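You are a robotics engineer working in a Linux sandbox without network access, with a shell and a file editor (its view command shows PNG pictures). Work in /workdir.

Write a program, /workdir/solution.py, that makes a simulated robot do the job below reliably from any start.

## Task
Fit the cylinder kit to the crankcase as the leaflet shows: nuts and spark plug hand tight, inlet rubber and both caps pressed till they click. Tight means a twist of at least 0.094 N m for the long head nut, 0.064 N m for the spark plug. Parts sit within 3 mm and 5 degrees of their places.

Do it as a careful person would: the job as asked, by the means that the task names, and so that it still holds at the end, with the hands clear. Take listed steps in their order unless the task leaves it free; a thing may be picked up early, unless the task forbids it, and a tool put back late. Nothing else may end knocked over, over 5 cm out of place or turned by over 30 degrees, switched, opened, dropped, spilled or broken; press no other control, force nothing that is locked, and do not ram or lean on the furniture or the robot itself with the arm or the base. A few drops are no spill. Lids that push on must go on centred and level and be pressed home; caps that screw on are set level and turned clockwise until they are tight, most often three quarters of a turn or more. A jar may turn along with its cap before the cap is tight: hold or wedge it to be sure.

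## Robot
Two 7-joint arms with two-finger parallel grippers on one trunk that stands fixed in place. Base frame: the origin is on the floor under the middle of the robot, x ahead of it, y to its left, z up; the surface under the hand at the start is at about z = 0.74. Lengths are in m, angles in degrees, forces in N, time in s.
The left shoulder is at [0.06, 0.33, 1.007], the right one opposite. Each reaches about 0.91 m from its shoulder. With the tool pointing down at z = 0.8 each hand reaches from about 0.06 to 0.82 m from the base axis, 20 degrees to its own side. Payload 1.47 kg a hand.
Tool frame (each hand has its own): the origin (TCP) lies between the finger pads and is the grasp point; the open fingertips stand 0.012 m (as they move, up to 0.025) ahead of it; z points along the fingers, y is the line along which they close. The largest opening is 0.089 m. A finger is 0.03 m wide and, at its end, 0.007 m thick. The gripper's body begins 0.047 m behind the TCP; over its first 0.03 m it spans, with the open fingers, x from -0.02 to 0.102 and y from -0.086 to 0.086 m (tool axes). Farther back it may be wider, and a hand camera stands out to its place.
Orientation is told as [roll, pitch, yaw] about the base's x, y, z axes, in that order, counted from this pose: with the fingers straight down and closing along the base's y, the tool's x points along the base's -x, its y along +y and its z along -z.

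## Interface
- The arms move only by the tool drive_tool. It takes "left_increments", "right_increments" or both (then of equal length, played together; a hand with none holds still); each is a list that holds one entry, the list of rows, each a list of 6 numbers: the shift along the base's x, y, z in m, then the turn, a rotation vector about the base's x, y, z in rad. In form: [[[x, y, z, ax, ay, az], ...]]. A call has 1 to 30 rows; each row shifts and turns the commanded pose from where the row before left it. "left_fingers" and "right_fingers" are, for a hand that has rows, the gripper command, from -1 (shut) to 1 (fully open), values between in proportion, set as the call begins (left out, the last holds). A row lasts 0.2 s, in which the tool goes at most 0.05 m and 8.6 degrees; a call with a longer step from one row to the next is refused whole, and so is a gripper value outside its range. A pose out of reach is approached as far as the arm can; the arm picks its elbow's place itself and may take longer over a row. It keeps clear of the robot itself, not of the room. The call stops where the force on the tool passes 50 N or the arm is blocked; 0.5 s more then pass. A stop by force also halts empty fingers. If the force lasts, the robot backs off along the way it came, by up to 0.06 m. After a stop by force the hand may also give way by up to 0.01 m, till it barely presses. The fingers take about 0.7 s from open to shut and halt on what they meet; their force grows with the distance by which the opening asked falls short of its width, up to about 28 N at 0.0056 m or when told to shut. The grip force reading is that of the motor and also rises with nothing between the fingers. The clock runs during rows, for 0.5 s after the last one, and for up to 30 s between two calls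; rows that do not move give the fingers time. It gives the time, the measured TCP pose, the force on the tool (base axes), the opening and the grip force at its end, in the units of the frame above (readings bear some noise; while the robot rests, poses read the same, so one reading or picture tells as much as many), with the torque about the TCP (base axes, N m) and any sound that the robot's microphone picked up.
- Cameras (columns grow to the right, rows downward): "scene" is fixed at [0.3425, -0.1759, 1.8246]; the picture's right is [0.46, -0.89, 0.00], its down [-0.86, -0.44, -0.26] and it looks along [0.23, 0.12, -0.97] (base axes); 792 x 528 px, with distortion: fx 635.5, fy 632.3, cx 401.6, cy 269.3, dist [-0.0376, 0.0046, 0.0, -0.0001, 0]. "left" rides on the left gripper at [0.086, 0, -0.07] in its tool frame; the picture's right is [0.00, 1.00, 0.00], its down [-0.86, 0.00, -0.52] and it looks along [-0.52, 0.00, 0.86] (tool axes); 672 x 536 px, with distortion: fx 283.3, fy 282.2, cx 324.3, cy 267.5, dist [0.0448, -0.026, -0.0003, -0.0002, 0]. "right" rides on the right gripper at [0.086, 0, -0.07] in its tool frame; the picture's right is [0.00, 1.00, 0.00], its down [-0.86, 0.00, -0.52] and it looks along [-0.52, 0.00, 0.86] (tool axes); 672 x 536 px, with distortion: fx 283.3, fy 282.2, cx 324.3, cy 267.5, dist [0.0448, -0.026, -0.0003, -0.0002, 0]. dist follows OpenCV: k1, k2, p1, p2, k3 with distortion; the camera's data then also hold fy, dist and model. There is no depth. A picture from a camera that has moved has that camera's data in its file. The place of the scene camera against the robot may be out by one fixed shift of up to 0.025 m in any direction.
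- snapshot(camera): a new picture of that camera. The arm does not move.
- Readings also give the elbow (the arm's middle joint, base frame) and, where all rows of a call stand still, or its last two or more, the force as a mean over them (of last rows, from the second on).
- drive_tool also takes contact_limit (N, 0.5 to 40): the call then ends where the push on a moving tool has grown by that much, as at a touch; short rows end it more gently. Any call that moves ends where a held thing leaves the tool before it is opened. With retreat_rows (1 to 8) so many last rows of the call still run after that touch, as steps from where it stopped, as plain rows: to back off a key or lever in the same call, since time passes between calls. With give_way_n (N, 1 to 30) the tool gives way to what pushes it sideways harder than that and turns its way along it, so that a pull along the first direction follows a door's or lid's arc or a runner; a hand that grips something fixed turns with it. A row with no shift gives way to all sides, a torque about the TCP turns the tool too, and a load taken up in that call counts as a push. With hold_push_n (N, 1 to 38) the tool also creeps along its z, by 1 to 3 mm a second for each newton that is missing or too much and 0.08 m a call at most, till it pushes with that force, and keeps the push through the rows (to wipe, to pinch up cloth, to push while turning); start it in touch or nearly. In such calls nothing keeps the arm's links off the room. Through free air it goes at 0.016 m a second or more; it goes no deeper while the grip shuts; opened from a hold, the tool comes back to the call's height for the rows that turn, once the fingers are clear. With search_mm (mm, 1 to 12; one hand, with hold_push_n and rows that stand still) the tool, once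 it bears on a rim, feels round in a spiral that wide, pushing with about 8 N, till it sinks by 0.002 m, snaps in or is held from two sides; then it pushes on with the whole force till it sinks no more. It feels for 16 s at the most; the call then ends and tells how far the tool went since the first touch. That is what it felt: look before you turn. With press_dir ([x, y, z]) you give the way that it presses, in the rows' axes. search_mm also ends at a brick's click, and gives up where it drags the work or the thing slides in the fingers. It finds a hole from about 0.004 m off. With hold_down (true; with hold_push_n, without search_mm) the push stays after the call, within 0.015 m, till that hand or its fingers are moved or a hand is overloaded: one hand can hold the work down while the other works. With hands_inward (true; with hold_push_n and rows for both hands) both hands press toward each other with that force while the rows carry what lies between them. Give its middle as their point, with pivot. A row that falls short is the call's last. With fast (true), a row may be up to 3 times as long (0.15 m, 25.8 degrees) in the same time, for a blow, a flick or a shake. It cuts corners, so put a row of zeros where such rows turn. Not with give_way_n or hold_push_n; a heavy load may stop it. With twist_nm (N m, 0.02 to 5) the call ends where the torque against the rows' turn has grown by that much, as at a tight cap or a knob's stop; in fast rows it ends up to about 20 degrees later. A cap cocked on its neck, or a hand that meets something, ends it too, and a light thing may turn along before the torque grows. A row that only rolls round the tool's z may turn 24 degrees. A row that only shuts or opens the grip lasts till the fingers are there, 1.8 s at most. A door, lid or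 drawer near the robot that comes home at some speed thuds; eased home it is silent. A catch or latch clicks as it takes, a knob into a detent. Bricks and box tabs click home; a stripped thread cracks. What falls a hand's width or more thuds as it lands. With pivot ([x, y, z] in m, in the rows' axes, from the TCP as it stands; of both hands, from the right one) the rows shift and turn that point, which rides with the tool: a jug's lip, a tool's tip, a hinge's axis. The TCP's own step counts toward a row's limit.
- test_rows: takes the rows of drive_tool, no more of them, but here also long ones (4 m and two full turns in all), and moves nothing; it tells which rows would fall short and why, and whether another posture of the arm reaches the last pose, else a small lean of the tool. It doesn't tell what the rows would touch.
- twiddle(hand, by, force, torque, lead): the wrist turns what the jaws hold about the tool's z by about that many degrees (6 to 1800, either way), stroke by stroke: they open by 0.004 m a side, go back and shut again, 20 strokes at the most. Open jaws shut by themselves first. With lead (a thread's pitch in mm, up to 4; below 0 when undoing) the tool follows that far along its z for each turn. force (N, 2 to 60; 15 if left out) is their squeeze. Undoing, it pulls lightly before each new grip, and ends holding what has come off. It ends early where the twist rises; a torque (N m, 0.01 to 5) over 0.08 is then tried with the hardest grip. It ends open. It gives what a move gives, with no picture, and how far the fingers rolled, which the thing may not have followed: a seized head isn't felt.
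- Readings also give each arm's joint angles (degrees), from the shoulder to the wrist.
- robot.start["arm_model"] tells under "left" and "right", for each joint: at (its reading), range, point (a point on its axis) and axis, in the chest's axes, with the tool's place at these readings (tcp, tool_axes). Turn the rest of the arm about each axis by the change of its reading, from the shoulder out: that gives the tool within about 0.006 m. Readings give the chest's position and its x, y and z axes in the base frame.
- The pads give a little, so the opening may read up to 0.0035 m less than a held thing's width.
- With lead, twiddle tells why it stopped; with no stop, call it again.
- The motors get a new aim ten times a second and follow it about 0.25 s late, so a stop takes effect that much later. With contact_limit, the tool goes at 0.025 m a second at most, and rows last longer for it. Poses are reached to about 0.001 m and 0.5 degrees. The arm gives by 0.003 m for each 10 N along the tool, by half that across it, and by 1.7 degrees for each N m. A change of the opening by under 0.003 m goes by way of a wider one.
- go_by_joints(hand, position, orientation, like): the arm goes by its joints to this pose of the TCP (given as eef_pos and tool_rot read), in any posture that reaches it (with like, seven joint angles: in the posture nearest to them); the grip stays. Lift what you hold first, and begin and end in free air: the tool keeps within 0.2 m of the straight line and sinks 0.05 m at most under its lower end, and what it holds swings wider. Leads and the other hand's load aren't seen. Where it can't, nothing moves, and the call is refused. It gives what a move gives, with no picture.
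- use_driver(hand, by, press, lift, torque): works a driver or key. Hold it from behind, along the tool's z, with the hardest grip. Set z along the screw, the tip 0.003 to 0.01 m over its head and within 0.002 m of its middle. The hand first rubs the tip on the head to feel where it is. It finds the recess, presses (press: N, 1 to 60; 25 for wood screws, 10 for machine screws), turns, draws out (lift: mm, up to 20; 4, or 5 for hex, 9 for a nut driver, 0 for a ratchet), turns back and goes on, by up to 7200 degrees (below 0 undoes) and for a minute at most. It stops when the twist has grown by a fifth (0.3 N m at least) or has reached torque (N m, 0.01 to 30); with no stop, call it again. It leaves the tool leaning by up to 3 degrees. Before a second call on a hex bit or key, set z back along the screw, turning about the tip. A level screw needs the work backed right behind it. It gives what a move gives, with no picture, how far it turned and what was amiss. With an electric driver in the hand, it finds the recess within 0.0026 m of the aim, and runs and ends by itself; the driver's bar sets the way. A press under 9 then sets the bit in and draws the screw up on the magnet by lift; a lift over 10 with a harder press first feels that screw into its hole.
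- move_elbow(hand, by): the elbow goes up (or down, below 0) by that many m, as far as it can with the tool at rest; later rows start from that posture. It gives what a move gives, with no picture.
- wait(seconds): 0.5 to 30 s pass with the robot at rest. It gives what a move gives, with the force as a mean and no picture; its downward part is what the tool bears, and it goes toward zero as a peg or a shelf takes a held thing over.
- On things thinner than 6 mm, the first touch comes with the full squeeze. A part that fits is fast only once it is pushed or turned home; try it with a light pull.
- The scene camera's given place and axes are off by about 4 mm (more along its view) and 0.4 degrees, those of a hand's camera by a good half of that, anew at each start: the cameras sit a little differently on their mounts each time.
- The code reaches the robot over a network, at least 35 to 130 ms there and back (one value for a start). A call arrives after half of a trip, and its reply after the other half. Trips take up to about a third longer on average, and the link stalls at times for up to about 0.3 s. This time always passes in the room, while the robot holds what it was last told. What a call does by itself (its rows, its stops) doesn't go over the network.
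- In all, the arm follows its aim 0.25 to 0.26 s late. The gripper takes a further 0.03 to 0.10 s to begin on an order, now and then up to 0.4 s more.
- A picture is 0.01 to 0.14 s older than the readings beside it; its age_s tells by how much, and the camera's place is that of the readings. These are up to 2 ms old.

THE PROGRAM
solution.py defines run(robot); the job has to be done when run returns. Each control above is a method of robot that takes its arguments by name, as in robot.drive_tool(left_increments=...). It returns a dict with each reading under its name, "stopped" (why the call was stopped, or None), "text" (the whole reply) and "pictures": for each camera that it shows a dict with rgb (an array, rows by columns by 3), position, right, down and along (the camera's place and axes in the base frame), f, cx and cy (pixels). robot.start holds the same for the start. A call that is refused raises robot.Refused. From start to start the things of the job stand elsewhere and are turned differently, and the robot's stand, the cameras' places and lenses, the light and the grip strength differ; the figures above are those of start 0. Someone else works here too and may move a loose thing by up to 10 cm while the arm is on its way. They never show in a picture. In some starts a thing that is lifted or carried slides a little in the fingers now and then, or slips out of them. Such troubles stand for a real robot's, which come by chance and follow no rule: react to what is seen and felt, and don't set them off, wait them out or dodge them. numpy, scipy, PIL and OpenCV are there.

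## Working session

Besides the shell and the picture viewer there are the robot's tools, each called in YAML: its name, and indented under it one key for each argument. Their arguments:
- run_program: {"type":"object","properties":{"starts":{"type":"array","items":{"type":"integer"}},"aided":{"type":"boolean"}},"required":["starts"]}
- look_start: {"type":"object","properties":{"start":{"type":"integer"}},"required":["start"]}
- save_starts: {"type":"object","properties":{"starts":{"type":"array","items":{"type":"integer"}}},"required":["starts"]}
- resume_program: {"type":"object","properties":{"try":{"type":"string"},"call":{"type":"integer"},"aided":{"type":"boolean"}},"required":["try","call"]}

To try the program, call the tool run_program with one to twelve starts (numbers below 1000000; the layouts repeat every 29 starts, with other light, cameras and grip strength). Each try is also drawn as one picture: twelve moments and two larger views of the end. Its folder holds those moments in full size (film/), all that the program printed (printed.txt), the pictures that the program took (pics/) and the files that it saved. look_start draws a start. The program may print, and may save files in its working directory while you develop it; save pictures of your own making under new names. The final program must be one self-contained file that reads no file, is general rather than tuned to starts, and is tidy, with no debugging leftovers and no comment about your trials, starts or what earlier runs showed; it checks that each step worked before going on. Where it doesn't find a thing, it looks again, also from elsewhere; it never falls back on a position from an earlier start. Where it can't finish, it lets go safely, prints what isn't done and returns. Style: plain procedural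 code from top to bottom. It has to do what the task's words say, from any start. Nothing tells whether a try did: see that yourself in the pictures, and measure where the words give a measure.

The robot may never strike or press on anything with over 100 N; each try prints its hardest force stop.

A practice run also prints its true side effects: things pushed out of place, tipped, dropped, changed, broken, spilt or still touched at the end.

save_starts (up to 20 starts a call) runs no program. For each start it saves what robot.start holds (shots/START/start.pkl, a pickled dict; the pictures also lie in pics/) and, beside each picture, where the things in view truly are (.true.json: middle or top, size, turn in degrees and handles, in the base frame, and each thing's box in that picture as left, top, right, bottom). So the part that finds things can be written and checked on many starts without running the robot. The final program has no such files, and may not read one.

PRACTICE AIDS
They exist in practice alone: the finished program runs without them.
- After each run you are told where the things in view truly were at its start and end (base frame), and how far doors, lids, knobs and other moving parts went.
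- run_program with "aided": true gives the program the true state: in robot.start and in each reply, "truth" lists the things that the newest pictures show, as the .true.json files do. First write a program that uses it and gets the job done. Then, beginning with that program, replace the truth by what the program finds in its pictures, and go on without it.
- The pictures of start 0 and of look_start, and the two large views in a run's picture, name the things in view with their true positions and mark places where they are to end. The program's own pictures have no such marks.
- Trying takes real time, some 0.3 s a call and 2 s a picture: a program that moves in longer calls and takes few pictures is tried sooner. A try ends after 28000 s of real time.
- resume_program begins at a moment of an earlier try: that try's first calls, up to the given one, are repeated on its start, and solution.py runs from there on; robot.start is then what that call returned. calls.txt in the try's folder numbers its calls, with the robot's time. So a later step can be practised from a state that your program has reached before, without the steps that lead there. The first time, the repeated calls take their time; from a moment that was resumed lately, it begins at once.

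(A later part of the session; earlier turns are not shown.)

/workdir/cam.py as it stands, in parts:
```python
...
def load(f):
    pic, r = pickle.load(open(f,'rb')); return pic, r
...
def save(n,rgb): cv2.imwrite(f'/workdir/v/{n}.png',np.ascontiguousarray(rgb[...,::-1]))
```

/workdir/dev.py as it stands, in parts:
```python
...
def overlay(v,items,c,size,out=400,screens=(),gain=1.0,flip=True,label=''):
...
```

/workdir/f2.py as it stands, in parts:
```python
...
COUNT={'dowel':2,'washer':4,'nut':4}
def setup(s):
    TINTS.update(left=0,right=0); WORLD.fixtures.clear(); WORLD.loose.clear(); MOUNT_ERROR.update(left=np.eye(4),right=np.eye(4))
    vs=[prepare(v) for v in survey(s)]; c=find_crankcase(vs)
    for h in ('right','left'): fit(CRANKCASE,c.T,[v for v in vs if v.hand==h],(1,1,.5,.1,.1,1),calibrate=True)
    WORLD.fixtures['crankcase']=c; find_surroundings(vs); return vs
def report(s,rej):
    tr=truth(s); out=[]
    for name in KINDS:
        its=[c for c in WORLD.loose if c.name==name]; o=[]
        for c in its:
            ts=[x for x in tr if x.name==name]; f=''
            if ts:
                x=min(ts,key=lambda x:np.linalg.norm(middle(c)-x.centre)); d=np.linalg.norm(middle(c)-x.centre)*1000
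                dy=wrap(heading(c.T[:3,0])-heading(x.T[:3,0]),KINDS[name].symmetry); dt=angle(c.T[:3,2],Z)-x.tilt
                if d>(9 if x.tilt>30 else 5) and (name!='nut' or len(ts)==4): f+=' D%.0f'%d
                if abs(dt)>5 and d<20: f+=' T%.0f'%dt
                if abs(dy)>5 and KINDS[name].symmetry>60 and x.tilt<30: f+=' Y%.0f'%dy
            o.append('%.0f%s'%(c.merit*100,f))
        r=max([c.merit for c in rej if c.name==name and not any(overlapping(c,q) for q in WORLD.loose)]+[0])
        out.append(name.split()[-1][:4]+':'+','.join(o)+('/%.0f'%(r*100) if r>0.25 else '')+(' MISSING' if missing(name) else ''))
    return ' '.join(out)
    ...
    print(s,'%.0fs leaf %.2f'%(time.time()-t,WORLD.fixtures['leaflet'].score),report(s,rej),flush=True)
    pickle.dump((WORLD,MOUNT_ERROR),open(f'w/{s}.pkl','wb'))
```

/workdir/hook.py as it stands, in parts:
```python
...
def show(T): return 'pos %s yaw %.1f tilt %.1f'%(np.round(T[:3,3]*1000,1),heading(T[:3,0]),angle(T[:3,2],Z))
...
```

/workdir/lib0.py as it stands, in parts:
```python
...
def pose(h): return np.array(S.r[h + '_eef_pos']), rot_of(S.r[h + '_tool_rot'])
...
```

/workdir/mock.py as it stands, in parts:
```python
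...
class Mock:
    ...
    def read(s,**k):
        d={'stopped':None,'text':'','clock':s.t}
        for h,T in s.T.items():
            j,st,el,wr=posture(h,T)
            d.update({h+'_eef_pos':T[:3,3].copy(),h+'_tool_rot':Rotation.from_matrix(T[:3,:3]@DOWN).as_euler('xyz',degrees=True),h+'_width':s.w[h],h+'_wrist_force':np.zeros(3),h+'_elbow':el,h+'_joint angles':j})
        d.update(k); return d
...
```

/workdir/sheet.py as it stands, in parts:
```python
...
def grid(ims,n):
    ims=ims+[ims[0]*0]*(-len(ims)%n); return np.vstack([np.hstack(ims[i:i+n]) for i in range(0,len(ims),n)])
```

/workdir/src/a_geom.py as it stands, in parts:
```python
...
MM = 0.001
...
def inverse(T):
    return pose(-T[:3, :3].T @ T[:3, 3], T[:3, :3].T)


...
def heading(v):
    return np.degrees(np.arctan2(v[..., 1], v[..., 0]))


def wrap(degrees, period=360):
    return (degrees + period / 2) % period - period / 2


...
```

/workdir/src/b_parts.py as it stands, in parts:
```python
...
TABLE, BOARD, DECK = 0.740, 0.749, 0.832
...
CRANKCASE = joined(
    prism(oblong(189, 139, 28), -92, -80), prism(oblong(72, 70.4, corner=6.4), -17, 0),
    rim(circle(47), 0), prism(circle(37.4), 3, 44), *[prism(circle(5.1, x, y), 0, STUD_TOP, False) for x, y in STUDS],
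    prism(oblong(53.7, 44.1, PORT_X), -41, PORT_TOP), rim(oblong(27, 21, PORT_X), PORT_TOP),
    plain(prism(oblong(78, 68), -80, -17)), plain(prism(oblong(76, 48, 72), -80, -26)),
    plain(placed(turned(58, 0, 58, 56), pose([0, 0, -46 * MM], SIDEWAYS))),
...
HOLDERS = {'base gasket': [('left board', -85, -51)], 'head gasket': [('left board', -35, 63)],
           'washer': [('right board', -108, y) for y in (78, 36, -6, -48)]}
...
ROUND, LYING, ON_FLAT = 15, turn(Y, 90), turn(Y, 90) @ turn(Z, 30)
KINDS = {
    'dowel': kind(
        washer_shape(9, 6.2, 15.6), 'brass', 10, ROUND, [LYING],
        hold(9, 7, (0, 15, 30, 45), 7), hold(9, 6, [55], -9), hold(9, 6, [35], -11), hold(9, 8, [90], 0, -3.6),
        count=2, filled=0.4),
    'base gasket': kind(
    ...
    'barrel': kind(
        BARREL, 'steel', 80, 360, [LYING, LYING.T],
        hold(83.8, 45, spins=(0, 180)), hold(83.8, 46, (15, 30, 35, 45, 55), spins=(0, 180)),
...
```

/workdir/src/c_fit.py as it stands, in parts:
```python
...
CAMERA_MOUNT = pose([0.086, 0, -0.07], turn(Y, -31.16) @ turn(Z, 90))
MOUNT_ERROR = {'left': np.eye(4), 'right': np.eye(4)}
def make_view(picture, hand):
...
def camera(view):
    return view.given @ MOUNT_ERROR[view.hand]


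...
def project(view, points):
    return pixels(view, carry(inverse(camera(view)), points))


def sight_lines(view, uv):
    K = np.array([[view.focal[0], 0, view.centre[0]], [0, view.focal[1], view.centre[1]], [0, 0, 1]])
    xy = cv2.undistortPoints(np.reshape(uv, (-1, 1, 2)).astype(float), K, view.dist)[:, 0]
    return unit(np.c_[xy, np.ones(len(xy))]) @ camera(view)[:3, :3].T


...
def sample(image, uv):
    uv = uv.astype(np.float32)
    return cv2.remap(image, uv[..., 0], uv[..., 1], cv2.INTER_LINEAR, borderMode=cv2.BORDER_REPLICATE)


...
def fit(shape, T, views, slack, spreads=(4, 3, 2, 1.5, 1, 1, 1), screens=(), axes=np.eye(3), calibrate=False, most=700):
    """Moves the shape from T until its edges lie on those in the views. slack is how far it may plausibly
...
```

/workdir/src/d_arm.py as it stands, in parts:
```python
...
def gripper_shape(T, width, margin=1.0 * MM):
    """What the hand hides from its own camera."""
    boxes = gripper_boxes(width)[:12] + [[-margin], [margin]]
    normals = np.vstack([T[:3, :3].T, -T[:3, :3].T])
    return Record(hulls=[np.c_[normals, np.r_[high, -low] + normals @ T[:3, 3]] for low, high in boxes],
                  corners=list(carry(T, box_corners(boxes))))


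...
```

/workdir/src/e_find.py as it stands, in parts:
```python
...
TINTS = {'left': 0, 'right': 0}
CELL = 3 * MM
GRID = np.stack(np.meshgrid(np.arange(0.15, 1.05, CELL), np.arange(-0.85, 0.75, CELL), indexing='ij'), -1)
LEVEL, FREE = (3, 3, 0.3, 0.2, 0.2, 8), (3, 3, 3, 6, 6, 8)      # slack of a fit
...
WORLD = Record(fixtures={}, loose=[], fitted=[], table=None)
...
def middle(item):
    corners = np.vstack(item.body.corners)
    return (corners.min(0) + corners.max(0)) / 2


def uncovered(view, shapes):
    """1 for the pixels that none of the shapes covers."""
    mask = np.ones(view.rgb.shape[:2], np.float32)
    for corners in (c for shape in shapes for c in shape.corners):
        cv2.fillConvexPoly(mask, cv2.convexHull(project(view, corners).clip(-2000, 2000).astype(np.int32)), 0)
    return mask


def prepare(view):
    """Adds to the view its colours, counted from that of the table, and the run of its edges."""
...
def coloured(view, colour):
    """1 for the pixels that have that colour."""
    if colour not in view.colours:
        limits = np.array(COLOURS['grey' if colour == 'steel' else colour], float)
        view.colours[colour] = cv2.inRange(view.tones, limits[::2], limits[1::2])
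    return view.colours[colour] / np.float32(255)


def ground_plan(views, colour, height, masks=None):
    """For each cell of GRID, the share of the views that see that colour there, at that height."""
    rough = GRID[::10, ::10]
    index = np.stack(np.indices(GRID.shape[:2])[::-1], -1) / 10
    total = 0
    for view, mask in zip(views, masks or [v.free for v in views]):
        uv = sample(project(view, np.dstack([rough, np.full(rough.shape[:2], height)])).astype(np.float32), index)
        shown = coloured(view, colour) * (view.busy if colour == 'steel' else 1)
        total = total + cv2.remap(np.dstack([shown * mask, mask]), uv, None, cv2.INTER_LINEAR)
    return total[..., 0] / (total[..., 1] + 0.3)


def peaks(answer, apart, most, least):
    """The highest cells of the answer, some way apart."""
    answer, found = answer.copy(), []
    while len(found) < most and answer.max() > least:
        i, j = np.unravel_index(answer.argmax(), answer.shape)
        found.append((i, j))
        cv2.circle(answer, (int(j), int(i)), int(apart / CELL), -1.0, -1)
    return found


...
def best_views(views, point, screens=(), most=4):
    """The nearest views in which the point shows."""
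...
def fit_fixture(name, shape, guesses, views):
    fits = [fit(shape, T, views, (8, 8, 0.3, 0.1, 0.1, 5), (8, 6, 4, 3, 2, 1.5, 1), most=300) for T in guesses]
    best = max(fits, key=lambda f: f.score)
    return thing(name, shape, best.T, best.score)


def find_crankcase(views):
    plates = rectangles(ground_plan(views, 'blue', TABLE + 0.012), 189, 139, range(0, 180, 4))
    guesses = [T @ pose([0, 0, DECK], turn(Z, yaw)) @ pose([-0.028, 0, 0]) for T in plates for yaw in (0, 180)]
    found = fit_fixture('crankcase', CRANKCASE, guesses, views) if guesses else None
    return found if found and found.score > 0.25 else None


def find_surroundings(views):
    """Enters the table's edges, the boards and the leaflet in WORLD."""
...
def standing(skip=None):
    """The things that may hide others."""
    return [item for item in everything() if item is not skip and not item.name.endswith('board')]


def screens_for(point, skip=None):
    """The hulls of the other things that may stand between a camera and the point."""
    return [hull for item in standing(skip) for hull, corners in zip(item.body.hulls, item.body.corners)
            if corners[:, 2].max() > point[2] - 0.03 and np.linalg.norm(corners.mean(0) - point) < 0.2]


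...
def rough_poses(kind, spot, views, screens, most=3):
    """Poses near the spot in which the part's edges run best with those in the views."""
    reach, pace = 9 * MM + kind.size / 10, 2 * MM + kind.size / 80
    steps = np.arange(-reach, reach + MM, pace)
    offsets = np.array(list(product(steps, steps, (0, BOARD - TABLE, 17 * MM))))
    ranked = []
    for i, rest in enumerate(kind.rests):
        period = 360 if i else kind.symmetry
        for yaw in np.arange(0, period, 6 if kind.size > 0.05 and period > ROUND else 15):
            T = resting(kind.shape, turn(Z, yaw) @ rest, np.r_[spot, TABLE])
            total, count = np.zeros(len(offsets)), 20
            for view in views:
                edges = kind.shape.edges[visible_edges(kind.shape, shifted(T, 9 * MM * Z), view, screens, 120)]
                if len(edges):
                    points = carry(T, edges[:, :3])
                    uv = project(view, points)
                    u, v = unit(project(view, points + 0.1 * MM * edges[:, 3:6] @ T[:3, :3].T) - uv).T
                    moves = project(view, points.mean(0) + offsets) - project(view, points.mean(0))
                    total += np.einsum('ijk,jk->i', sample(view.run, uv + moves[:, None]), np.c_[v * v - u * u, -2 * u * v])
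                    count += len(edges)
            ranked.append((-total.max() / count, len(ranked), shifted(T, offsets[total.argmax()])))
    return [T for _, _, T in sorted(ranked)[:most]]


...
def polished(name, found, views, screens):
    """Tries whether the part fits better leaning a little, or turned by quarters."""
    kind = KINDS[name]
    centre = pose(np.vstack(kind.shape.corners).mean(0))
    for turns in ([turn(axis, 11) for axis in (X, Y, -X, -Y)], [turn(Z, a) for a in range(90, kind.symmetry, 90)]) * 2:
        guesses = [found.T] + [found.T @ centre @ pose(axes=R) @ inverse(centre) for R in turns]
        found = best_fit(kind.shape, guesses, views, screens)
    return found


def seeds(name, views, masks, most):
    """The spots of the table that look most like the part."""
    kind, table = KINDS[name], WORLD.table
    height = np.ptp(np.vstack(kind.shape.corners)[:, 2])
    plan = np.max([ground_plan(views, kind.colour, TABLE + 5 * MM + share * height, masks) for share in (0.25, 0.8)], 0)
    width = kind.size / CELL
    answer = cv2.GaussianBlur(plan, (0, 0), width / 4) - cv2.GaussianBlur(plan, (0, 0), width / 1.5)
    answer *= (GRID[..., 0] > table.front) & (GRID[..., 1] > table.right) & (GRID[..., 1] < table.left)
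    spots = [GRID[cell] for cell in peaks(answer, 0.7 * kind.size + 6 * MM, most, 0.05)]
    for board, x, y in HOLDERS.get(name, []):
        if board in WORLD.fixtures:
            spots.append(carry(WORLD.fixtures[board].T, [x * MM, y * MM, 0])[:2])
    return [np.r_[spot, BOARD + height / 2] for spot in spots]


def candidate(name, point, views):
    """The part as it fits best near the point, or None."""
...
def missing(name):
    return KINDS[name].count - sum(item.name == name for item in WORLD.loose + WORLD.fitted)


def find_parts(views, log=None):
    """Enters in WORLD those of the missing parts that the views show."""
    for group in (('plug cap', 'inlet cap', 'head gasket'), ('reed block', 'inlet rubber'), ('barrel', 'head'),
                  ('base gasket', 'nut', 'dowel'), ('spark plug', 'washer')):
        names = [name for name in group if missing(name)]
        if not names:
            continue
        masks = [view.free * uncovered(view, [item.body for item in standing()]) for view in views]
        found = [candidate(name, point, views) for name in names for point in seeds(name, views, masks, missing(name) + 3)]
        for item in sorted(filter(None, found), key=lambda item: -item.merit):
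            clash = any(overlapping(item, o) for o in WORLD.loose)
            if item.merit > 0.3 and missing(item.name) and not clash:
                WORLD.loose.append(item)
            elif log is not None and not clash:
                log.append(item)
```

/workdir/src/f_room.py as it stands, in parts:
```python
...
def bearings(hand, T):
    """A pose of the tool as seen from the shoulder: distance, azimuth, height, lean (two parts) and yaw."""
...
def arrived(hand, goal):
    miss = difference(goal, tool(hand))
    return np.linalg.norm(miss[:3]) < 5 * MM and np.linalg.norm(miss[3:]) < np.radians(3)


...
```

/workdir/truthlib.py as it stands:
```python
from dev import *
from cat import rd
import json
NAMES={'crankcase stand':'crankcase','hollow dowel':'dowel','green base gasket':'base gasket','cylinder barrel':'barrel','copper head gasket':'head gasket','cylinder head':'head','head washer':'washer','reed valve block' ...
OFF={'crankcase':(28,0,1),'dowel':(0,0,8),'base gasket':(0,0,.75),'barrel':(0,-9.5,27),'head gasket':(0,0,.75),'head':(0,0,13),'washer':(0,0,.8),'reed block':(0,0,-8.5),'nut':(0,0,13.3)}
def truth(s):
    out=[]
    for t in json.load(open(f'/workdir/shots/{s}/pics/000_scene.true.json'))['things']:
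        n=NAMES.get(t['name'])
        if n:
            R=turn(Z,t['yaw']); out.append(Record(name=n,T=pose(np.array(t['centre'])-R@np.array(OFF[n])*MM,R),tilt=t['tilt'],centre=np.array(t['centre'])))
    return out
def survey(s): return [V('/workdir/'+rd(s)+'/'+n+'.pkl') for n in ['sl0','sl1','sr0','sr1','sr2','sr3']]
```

```bash
cd /workdir; sed -i 's/np.linalg.norm(miss\[:3\]) < 5 \* MM and np.linalg.norm(miss\[3:\]) < np.radians(3)/np.linalg.norm(miss[:3]) < 12 * MM and np.linalg.norm(miss[3:]) < np.radians(4)/' src/f_room.py
cat >> dev.py <<'E'
def W(f):
    """view saved by hook.py"""
    d=pickle.load(open(f,'rb')); rgb=cv2.imdecode(d['png'],1)
    v=make_view(dict(rgb=rgb,right=X,down=Y,along=Z,position=0*X,f=d['focal'][0],fy=d['focal'][1],cx=d['centre'][0],cy=d['centre'][1],dist=d['dist']),d['hand'])
    v.given=d['given']; v.tool=v.given@inverse(CAMERA_MOUNT); v.gripper=gripper_shape(v.tool,d['width']); v.name=f.split('/')[-1][:-4]; v.mount=d['mount']; v.tag=d.get('tag'); v.extra=d
    return v
E
python3 - <<'E'
s=open('/workdir/f2.py').read()
a=s.index("def setup"); b=s.index("def report")
s=s[:a]+'''def setup(s):
    TINTS.update(left=0,right=0); WORLD.fixtures.clear(); WORLD.loose.clear(); MOUNT_ERROR.update(left=np.eye(4),right=np.eye(4))
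    if s<29:
        vs=[prepare(v) for v in survey(s)]; c=find_crankcase(vs)
        fit(CRANKCASE,c.T,[v for v in vs if v.hand=='right'],(1,1,.5,.1,.1,1),calibrate=True)
        WORLD.fixtures['crankcase']=c; find_surroundings(vs); return vs
    d=sorted(glob.glob(f'runs/02[0-9]_start{s}'))[-1]; vs=[prepare(W(f)) for f in sorted(glob.glob(d+'/0*.pkl'))[:16]]
    WORLD.fixtures['crankcase']=find_crankcase(vs[:8]); find_surroundings(vs[:8])
    for h in ('right','left'):
        t=WORLD.fixtures['crankcase']
        if bearings(h,t.T)[0]>0.66: t=WORLD.fixtures[h+' board']
        fit(t.shape,t.T,[v for v in vs if v.hand==h],(5,5,1,.2,.2,3),(8,6,4,3,2,1.5,1,1,1),calibrate=True)
    for k,t in WORLD.fixtures.items(): WORLD.fixtures[k]=fit_fixture(k,t.shape,[t.T],vs)
    return vs
'''+s[b:]
s=s.replace("tr=truth(s)","tr=truth(s%29)").replace("f'w/{s}.pkl'","f'w/{s}.pkl'")
open('/workdir/f2.py','w').write(s)
E
export OMP_NUM_THREADS=1 OPENBLAS_NUM_THREADS=1; python3 f2.py 29 31 34 35 36 38 39 > o1.txt & python3 f2.py 40 41 45 47 50 52 55 > o2.txt; wait; cat o1.txt o2.txt
```

```text
29 19s leaf 0.90 dowe:73,72 gask:70 barr:37 D13 Y-90 gask:77 head:56/43 wash:84,84,71,70 nut:50,47,43,42 plug:51 cap:81 bloc:62 rubb:63 cap:82
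31 15s leaf 0.86 dowe:53 T5,46 gask:64 barr:33 D12 Y90 gask:63/29 head:65 wash:69,66,63,51/34 nut:57,57,53,45 plug:54 cap:73 bloc:39 rubb:56 cap:83
34 19s leaf 0.89 dowe:69,63 gask:72 barr:38 D902 Y-115 gask:69 head:54 wash:78,67,67,41 D9 nut:63,52,51,46 plug:48 cap:75 bloc:55 D10/26 rubb:62 cap:51
35 14s leaf 0.91 dowe:65,60 gask:72 barr:33 D1004/26 gask:70 head:55 wash:92,92,83,79 nut:61,45,41,39 plug:50 cap:68 bloc:64 rubb:55/34 cap:84
36 15s leaf 0.86 dowe:60,57 D18 gask:69 barr:67 D6 gask:70/28 head:60 wash:63,58,57,40 D9 T5/29 nut:53,52,45,42 plug: MISSING cap:76 bloc:60 rubb:61 cap:44
38 16s leaf 0.89 dowe:64,55 gask:70 barr:56 D18 Y180 gask:65 head:63/46 wash:87,83,81,76/66 nut:55,51,44,31 plug:49 cap:79/32 bloc:63 rubb: MISSING cap:63
39 22s leaf 0.72 dowe:64,58 gask:74 barr:39 D8 Y89 gask:72/28 head:67/55 wash:74 D344,64,60,58/47 nut:54,50,47,43 plug:39 cap:76 bloc:47 D11 rubb:67 cap:69
40 19s leaf 0.86 dowe:59,58 gask:71 barr:71 D8/27 gask:74 head:63 wash:79,79,64,62 nut:54,49,43,42 plug:48/45 cap:67 bloc:78 rubb:56 cap:39
41 13s leaf 0.91 dowe:68,47 gask:59 barr: MISSING gask:63 head:58/43 wash:78,76,67,60 nut:54,49,48,37 plug:55 cap:74 bloc:58 rubb:62 cap:79
45 19s leaf 0.86 dowe:58,40 gask:74 barr:70 D9 gask:73 head:36 D21 wash:85,57,55,50/38 nut:52,51,48,42 plug:51/25 cap:82 bloc:71 rubb:59 cap:84
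47 15s leaf 0.89 dowe:69,63 gask:74 barr:34 D12 Y-86 gask:81/32 head:62/37 wash:73,73,66,55 D8/25 nut:53,47,42,37 plug: MISSING cap:77 bloc:73 rubb:63/40 cap:71
50 18s leaf 0.84 dowe:63,62 gask:71 barr:63 D18 Y-180 gask:75 head:48 D704 Y-88/45 wash:72,66,63,61/35 nut:55,52,51,45 plug:46 cap:75 bloc:69 rubb:65 cap:71
52 12s leaf 0.56 dowe:51,45 gask:58 barr: MISSING gask:61 head:69/60 wash:72,69,67,66 nut:60,53,53,45 plug:56 cap:86 bloc:60 rubb:61 cap:77
55 17s leaf 0.88 dowe:66,57 gask:72 barr:51 D877 Y124 gask:70/30 head:64 wash:93,90,85,68/26 nut:56,54,51,49 plug:45 cap:76 bloc:59 D9 rubb:59 cap:63
```

```bash
cd /workdir; cat > f3.py <<'E'
from f2 import *
name=sys.argv[1]
for s in map(int,sys.argv[2:]):
    vs=setup(s); tr=truth(s%29); F=WORLD.fixtures
    masks=[v.free*uncovered(v,[F['crankcase'].body,F['leaflet'].body]) for v in vs]
    b=[x for x in tr if x.name==name][0]; sd=seeds(name,vs,masks,6); d=[np.linalg.norm((p-b.centre)[:2])*1000 for p in sd]
    sc=screens_for(b.centre); near=best_views(vs,b.centre,sc)
    f=fit(KINDS[name].shape,b.T,near,FREE,(3,2,2,1.5,1,1),sc)
    rp=rough_poses(KINDS[name],b.T[:2,3],near,sc,4)
    print(s,np.round(d),'true fit %.2f %.0f'%(f.score,f.evidence),[v.name for v in near],'rough',[(round(np.linalg.norm((T-b.T)[:3,3])*1000),round(wrap(heading(T[:3,0])-heading(b.T[:3,0])))) for T in rp])
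E
python3 f3.py barrel 29 31 34 35 41 52 55
```

```text
29 [655. 661.  28. 808. 983. 951.] true fit 0.66 606 ['004', '003', '014', '011'] rough [(2, 4), (1, -2), (1, 88), (3, 10)]
31 [ 676.  673.   25.  857. 1018.  974.] true fit 0.58 553 ['004', '003', '001', '014'] rough [(2, 179), (2, -1), (2, -91), (1, -175)]
34 [489. 486. 893. 915.  27. 127.] true fit 0.71 655 ['004', '013', '014', '003'] rough [(1, -2), (1, 178), (1, -176), (1, 88)]
35 [ 892.  521.  988. 1188. 1251. 1045.] true fit 0.21 -61 ['004', '001', '003', '009'] rough [(46, 110), (46, 104), (48, 116), (40, -88)]
41 [ 615. 1017.  963.  891.  819.  843.] true fit 0.56 503 ['004', '003', '013', '001'] rough [(1, -179), (2, 1), (2, -95), (1, -89)]
52 [436. 829. 992. 701. 746. 358.] true fit 0.61 552 ['004', '013', '014', '001'] rough [(1, -178), (2, 2), (2, -4), (2, 92)]
55 [467. 883. 422. 423.  32. 266.] true fit 0.27 29 ['004', '003', '001', '002'] rough [(8, -7), (11, 5), (10, -1), (10, 11)]
```

```bash
cd /workdir; cat > f4.py <<'E'
from f2 import *
ims=[]
for s in map(int,sys.argv[1:]):
    vs=setup(s); F=WORLD.fixtures
    masks=[v.free*uncovered(v,[F['crankcase'].body,F['leaflet'].body]) for v in vs]
    a=ground_plan(vs,'steel',TABLE+.04,masks); b=ground_plan(vs,'grey',TABLE+.05,masks)
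    tot=0;n=0
    for v,m in zip(vs,masks):
        uv=project(v,np.dstack([GRID,np.full(GRID.shape[:2],TABLE+.009)])).astype(np.float32); w=cv2.remap(m,uv,None,1)/ (np.linalg.norm(GRID-camera(v)[:2,3],axis=-1)**2+.02)**2
        tot=tot+w[...,None]*cv2.remap(v.rgb,uv,None,1); n=n+w
    c=(tot/(n[...,None]+1e-3))
    ims+=[np.clip(x,0,255).astype(np.uint8)[::-1,::-1][40:] for x in (np.dstack([a*400]*3),np.dstack([b*255]*3),c)]
save('a',grid(ims,3))
E
python3 f4.py 41 35 36
```

```text
(no output)
```

View /workdir/v/a.png

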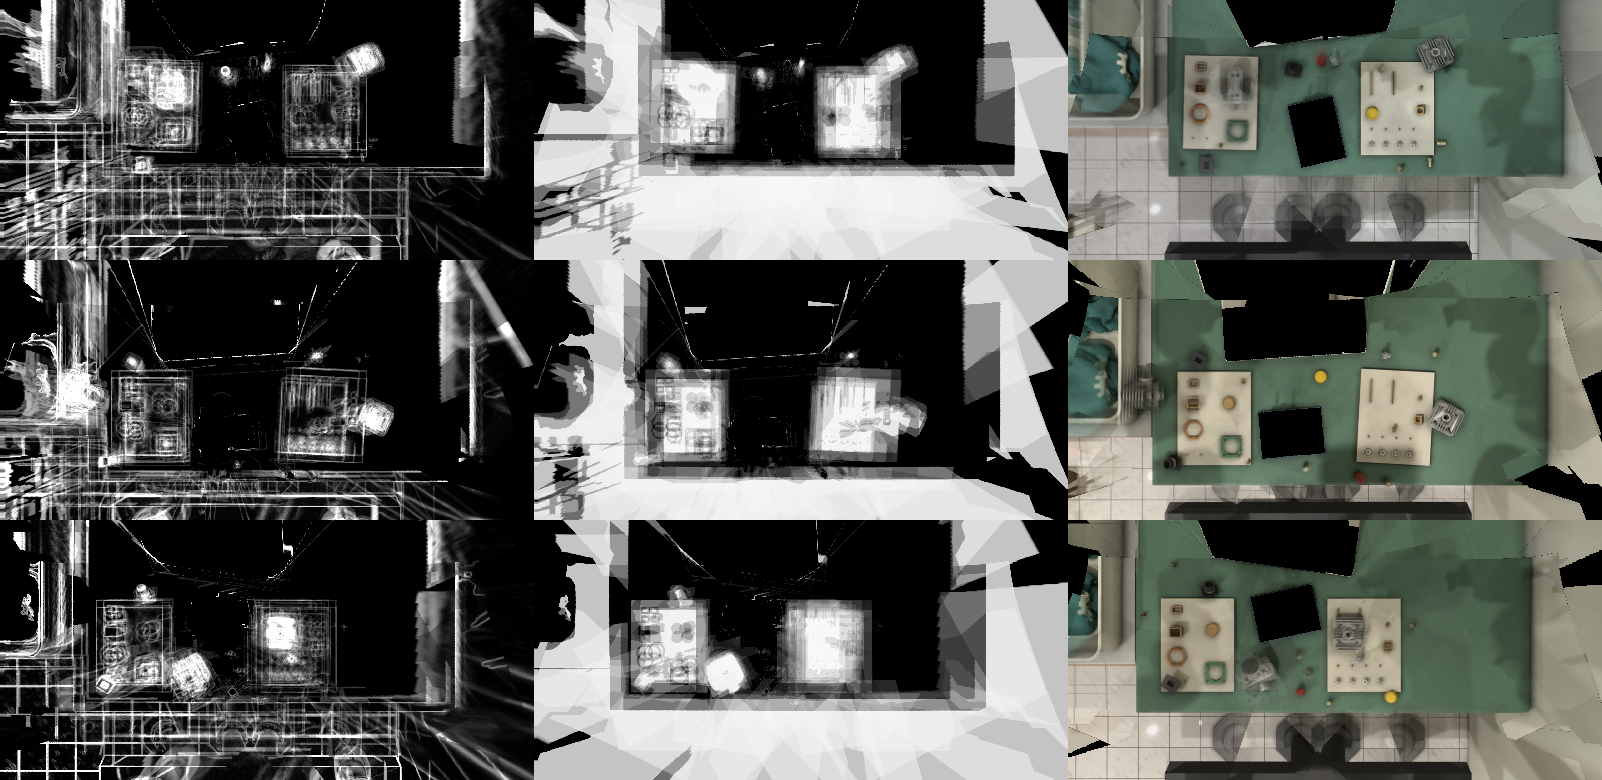

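```bash
cd /workdir; python3 - <<'E'
s=open('src/e_find.py').read()
a=s.index("def ground_plan"); b=s.index("def peaks")
s=s[:a]+'''def ground_plan(views, colour, height, masks=None):
    """For each cell of GRID, the share of the views that see that colour there, at that height. Near views count more."""
    rough = np.dstack([GRID[::10, ::10], np.full(GRID[::10, ::10].shape[:2], height)])
    index = np.stack(np.indices(GRID.shape[:2])[::-1], -1) / 10
    total = 0
    for view, mask in zip(views, masks or [v.free for v in views]):
        nearness = np.minimum(0.35 / np.linalg.norm(rough - camera(view)[:3, 3], axis=-1), 1) ** 4
        there = sample(np.dstack([project(view, rough), nearness]).astype(np.float32), index)
        shown = coloured(view, colour) * (view.busy if colour == 'steel' else 1)
        total = total + there[..., 2:] * cv2.remap(np.dstack([shown * mask, mask]), there[..., :2], None, cv2.INTER_LINEAR)
    return total[..., 0] / (total[..., 1] + 0.05)


'''+s[b:]
s=s.replace("""    reach, pace = 9 * MM + kind.size / 10, 2 * MM + kind.size / 80""","""    reach, pace = 6 * MM + kind.size * 0.3, 1.8 * MM + kind.size / 70""")
s=s.replace("period = 360 if i else kind.symmetry","period = 360 if i else min(kind.symmetry, 180)").replace("np.arange(0, period, 6 if","np.arange(0, period, 7.5 if").replace("view, screens, 120)]","view, screens, 90)]")
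s=s.replace("centre = pose(np.vstack(kind.shape.corners).mean(0))","centre = pose(np.vstack(kind.shape.corners).mean(0) * Z)")
a=s.index("def seeds"); b=s.index("    for board, x, y in HOLDERS")
s=s[:a]+'''def unexplained(view):
    """1 for the pixels that show the table or the boards' faces and nothing that is known to stand there."""
    mask, table, eye = view.free * uncovered(view, [item.body for item in standing()]), WORLD.table, camera(view)[:3, 3]
    uv = np.stack(np.indices(mask[::8, ::8].shape)[::-1], -1) * 8 + 4
    sights = sight_lines(view, uv).reshape(*uv.shape[:2], 3)
    x, y, _ = np.moveaxis(eye + sights * (TABLE - eye[2]) / np.minimum(sights[..., 2:], -0.01), -1, 0)
    on_table = (x > table.front - 0.04) & (x < table.front + 0.6) & (y > table.right + 0.02) & (y < table.left + 0.07)
    return mask * cv2.resize(np.float32(on_table), mask.shape[::-1])


def seeds(name, views, masks, most):
    """The spots of the table that look most like the part."""
    kind, table = KINDS[name], WORLD.table
    height = np.ptp(np.vstack(kind.shape.corners)[:, 2])
    plan = np.max([ground_plan(views, kind.colour, TABLE + 5 * MM + share * height, masks) for share in (0.25, 0.7)], 0)
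    width = kind.size / CELL
    answer = cv2.GaussianBlur(plan, (0, 0), width / 4) - cv2.GaussianBlur(plan, (0, 0), width / 1.5)
    answer *= (GRID[..., 0] > table.front - 0.01) & (GRID[..., 1] > table.right + 0.03) & (GRID[..., 1] < table.left + 0.03)
    spots = [GRID[cell] for cell in peaks(answer, 0.7 * kind.size + 6 * MM, most, 0.05)]
'''+s[b:]
s=s.replace("masks = [view.free * uncovered(view, [item.body for item in standing()]) for view in views]","masks = [unexplained(view) for view in views]")
s=s.replace("""        found = [candidate(name, point, views) for name in names for point in seeds(name, views, masks, missing(name) + 3)]""","""        found = [candidate(name, point, views) for name in names
                 for point in seeds(name, views, masks, missing(name) + (7 if KINDS[name].size < 0.03 else 2))]""")
open('src/e_find.py','w').write(s)
s=open('src/b_parts.py').read()
s=s.replace("BARREL, 'steel', 80, 360, [LYING, LYING.T],","BARREL, 'steel', 80, 360, [LYING],")
open('src/b_parts.py','w').write(s)
E
export OMP_NUM_THREADS=1 OPENBLAS_NUM_THREADS=1; python3 f2.py 29 31 34 35 36 38 39 > o1.txt & python3 f2.py 40 41 45 47 50 52 55 > o2.txt; wait; cat o1.txt o2.txt
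```

```text
29 18s leaf 0.90 dowe:73,72 gask:70 barr:65 gask:81 head:56/31 wash:84,84,71,70 nut:50,47,44,42 plug:51/26 cap:81 bloc:62 rubb:63 cap:82
31 18s leaf 0.86 dowe:52 T5,46 gask:64 barr:58/31 gask:63/30 head:65 wash:70,65,63,51/41 nut:57,56,53,45 plug:55/27 cap:71 bloc:39 rubb:50 cap:82
34 16s leaf 0.89 dowe:69,63 gask:74 barr:71 gask:69 head:54/35 wash:78,67,67,64/27 nut:64,52,51,46 plug:48/26 cap:75 bloc:55 D10 rubb:62 cap:51
35 21s leaf 0.91 dowe:65,60 gask:72 barr:50 gask:71 head:55 wash:92,92,82,80/26 nut:61,45,41,40 plug:50 cap:68 bloc:64/25 rubb:55/42 cap:84
36 16s leaf 0.86 dowe:61 T5,60/48 gask:69 barr:67 D6 gask:70/28 head:49 wash:63,58,58,40 D9 T6/32 nut:53,52,45,42 plug:/27 MISSING cap:77 bloc:60 rubb:61 cap:44
38 20s leaf 0.89 dowe:64,55 gask:70 barr:66/37 gask:64 head:63 wash:87,83,81,76/63 nut:55,51,44,31 plug:49 cap:79/29 bloc:63/25 rubb: MISSING cap:63
39 21s leaf 0.79 dowe:64,59 gask:74 barr:72/29 gask:72/27 head:67/52 wash:67,67 D342,64,62/60 nut:55,50,47,43 plug: MISSING cap:76 bloc:47 D11 rubb:67 cap:69
40 19s leaf 0.86 dowe:60,59 T6 gask:71 barr:71 D8/35 gask:74 head:63/35 wash:79,79,63,62/26 nut:54,49,43,41 plug:48/45 cap:67 bloc:78 rubb:56 cap:39
41 16s leaf 0.91 dowe:68,47/27 gask:59 barr:46 D327 Y-87 gask:63 head:60/40 wash:78,76,67,60 nut:54,49,48,36 plug:55 cap:74 bloc:58 rubb:62 cap:79
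45 17s leaf 0.86 dowe:58,40 gask:74 barr:70 D9 gask:73 head:60 wash:85,63,56,54/41 nut:51,50,48,43 plug:51 cap:82 bloc:71/28 rubb:59 cap:84
47 22s leaf 0.89 dowe:70,63 gask:74 barr:77/28 gask:82/28 head:62 wash:73,73,66,57 D10/37 nut:53,47,42,37 plug:46 cap:77 bloc:73/31 rubb:63 cap:71
50 18s leaf 0.84 dowe:61,60 gask:71 barr:71/47 gask:75 head:62/51 wash:73,66,63,61 D192/60 nut:55,52,50,45 plug:46/37 cap:75 bloc:69 rubb:65 cap:71
52 16s leaf 0.84 dowe:52,45 gask:58 barr:47 D358 Y106 gask:64 head:69/60 wash:71,69,67,66/58 nut:61,53,53,45 plug:56/28 cap:86 bloc:60 rubb:61 cap:77
55 19s leaf 0.88 dowe:65,57/39 gask:71 barr: MISSING gask:70/29 head:64 wash:93,90,85,69/26 nut:57,55,50,49 plug:45/32 cap:76 bloc:59 D9 rubb:59 cap:60
```

```bash
cd /workdir; cat > f5.py <<'E'
from f2 import *
ims=[]
for a in sys.argv[1:]:
    s,name,*xy=a.split(':'); s=int(s); vs=setup(s); Wd,_=pickle.load(open(f'w/{s}.pkl','rb')); tr=[x for x in truth(s%29) if x.name==name]
    order=['plug cap','inlet cap','head gasket','reed block','inlet rubber','barrel','head','base gasket','nut','dowel','spark plug','washer']
    mine=[c for c in Wd.loose if c.name==name]; WORLD.loose=[c for c in Wd.loose if order.index(c.name)<order.index(name)]
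    if xy==['f']: p=middle(max(mine,key=lambda c:min(np.linalg.norm(middle(c)-x.centre) for x in tr)))
    elif xy: p=np.array([float(xy[0]),float(xy[1]),.775])
    else: p=max(tr,key=lambda x:min([np.linalg.norm(middle(c)-x.centre) for c in mine]+[9])).centre
    masks=[unexplained(v) for v in vs]; sd=seeds(name,vs,masks,12); c=candidate(name,p,vs); near=best_views(vs,p,screens_for(p))
    print(a,p,'seeds',np.round([np.linalg.norm((q-p)[:2])*1000 for q in sd]),c and '%.2f %.2f %s'%(c.score,c.share,show(c.T)),[v.name for v in near])
    ims+=[overlay(v,[(c.shape,c.T)],p,max(.07,KINDS[name].size*2.2),260,screens_for(p),label=' '+a) for v in (near*3)[:2]]
save('a',grid(ims,6))
E
python3 f5.py 41:barrel 52:barrel 55:barrel "36:spark plug:.512:-.124" 39:washer:f 50:washer:f 47:washer 41:barrel:f 36:washer
```

```text
41:barrel [0.655 0.247 0.791] seeds [614. 326. 224. 238.  39. 230. 754. 559. 246. 316. 304.  43.] 0.56 0.97 pos [664.9 247.  764.3] yaw -91.2 tilt 0.5 ['004', '003', '013', '001']
52:barrel [0.62  0.36  0.791] seeds [436. 254. 349.  28. 251. 811. 255. 256. 377. 308. 281. 306.] 0.61 0.97 pos [629.3 360.2 763.6] yaw -91.6 tilt 0.3 ['004', '013', '014', '001']
55:barrel [0.627 0.311 0.784] seeds [468. 200. 205. 169.  27. 178. 365. 855. 162. 517. 449. 251.] 0.73 0.97 pos [613.1 306.2 759.7] yaw 121.1 tilt 12.9 ['004', '003', '001', '002']
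36:spark plug:.512:-.124 [ 0.512 -0.124  0.775] seeds [357. 280. 320. 587. 660. 374. 508. 550.  88. 488. 625. 531.] 0.36 1.00 pos [ 511.9 -123.9  750.2] yaw 27.5 tilt 0.2 ['009', '012', '010', '011']
39:washer:f [0.4802 0.271  0.7579] seeds [ 15.  41. 460.  52. 468. 376.   1. 385. 334. 114. 426. 418. 342. 383. 424. 465.] None []
50:washer:f [ 0.6863 -0.1319  0.7578] seeds [149. 144. 156.  13.  10. 160. 202. 554. 188. 332. 194. 456. 204. 194. 192. 199.] None []
47:washer [ 0.395 -0.336  0.758] seeds [480.  46. 629. 587. 125. 280.  62. 133. 250.   8.  83.  42. 126.  84.  42.   0.] 0.53 0.93 pos [ 395.2 -335.1  749.6] yaw 0.2 tilt 4.0 ['005', '008', '010', '015']
41:barrel:f [0.8823 0.4821 0.7928] seeds [ 849.   55.  244.  114.  350.  184. 1062.  804.  124.  441.  548.  290.] 0.41 1.00 pos [873.2 445.5 772. ] yaw 169.3 tilt 18.4 ['014', '013', '012']
36:washer [ 0.445 -0.186  0.758] seeds [ 51.  41. 134.   6. 196. 125.  47.  80. 580. 524. 175. 656. 126.  84.  42.   0.] 0.40 0.94 pos [ 449.6 -188.2  749.7] yaw -0.1 tilt 5.5 ['010', '011', '006', '005']
```

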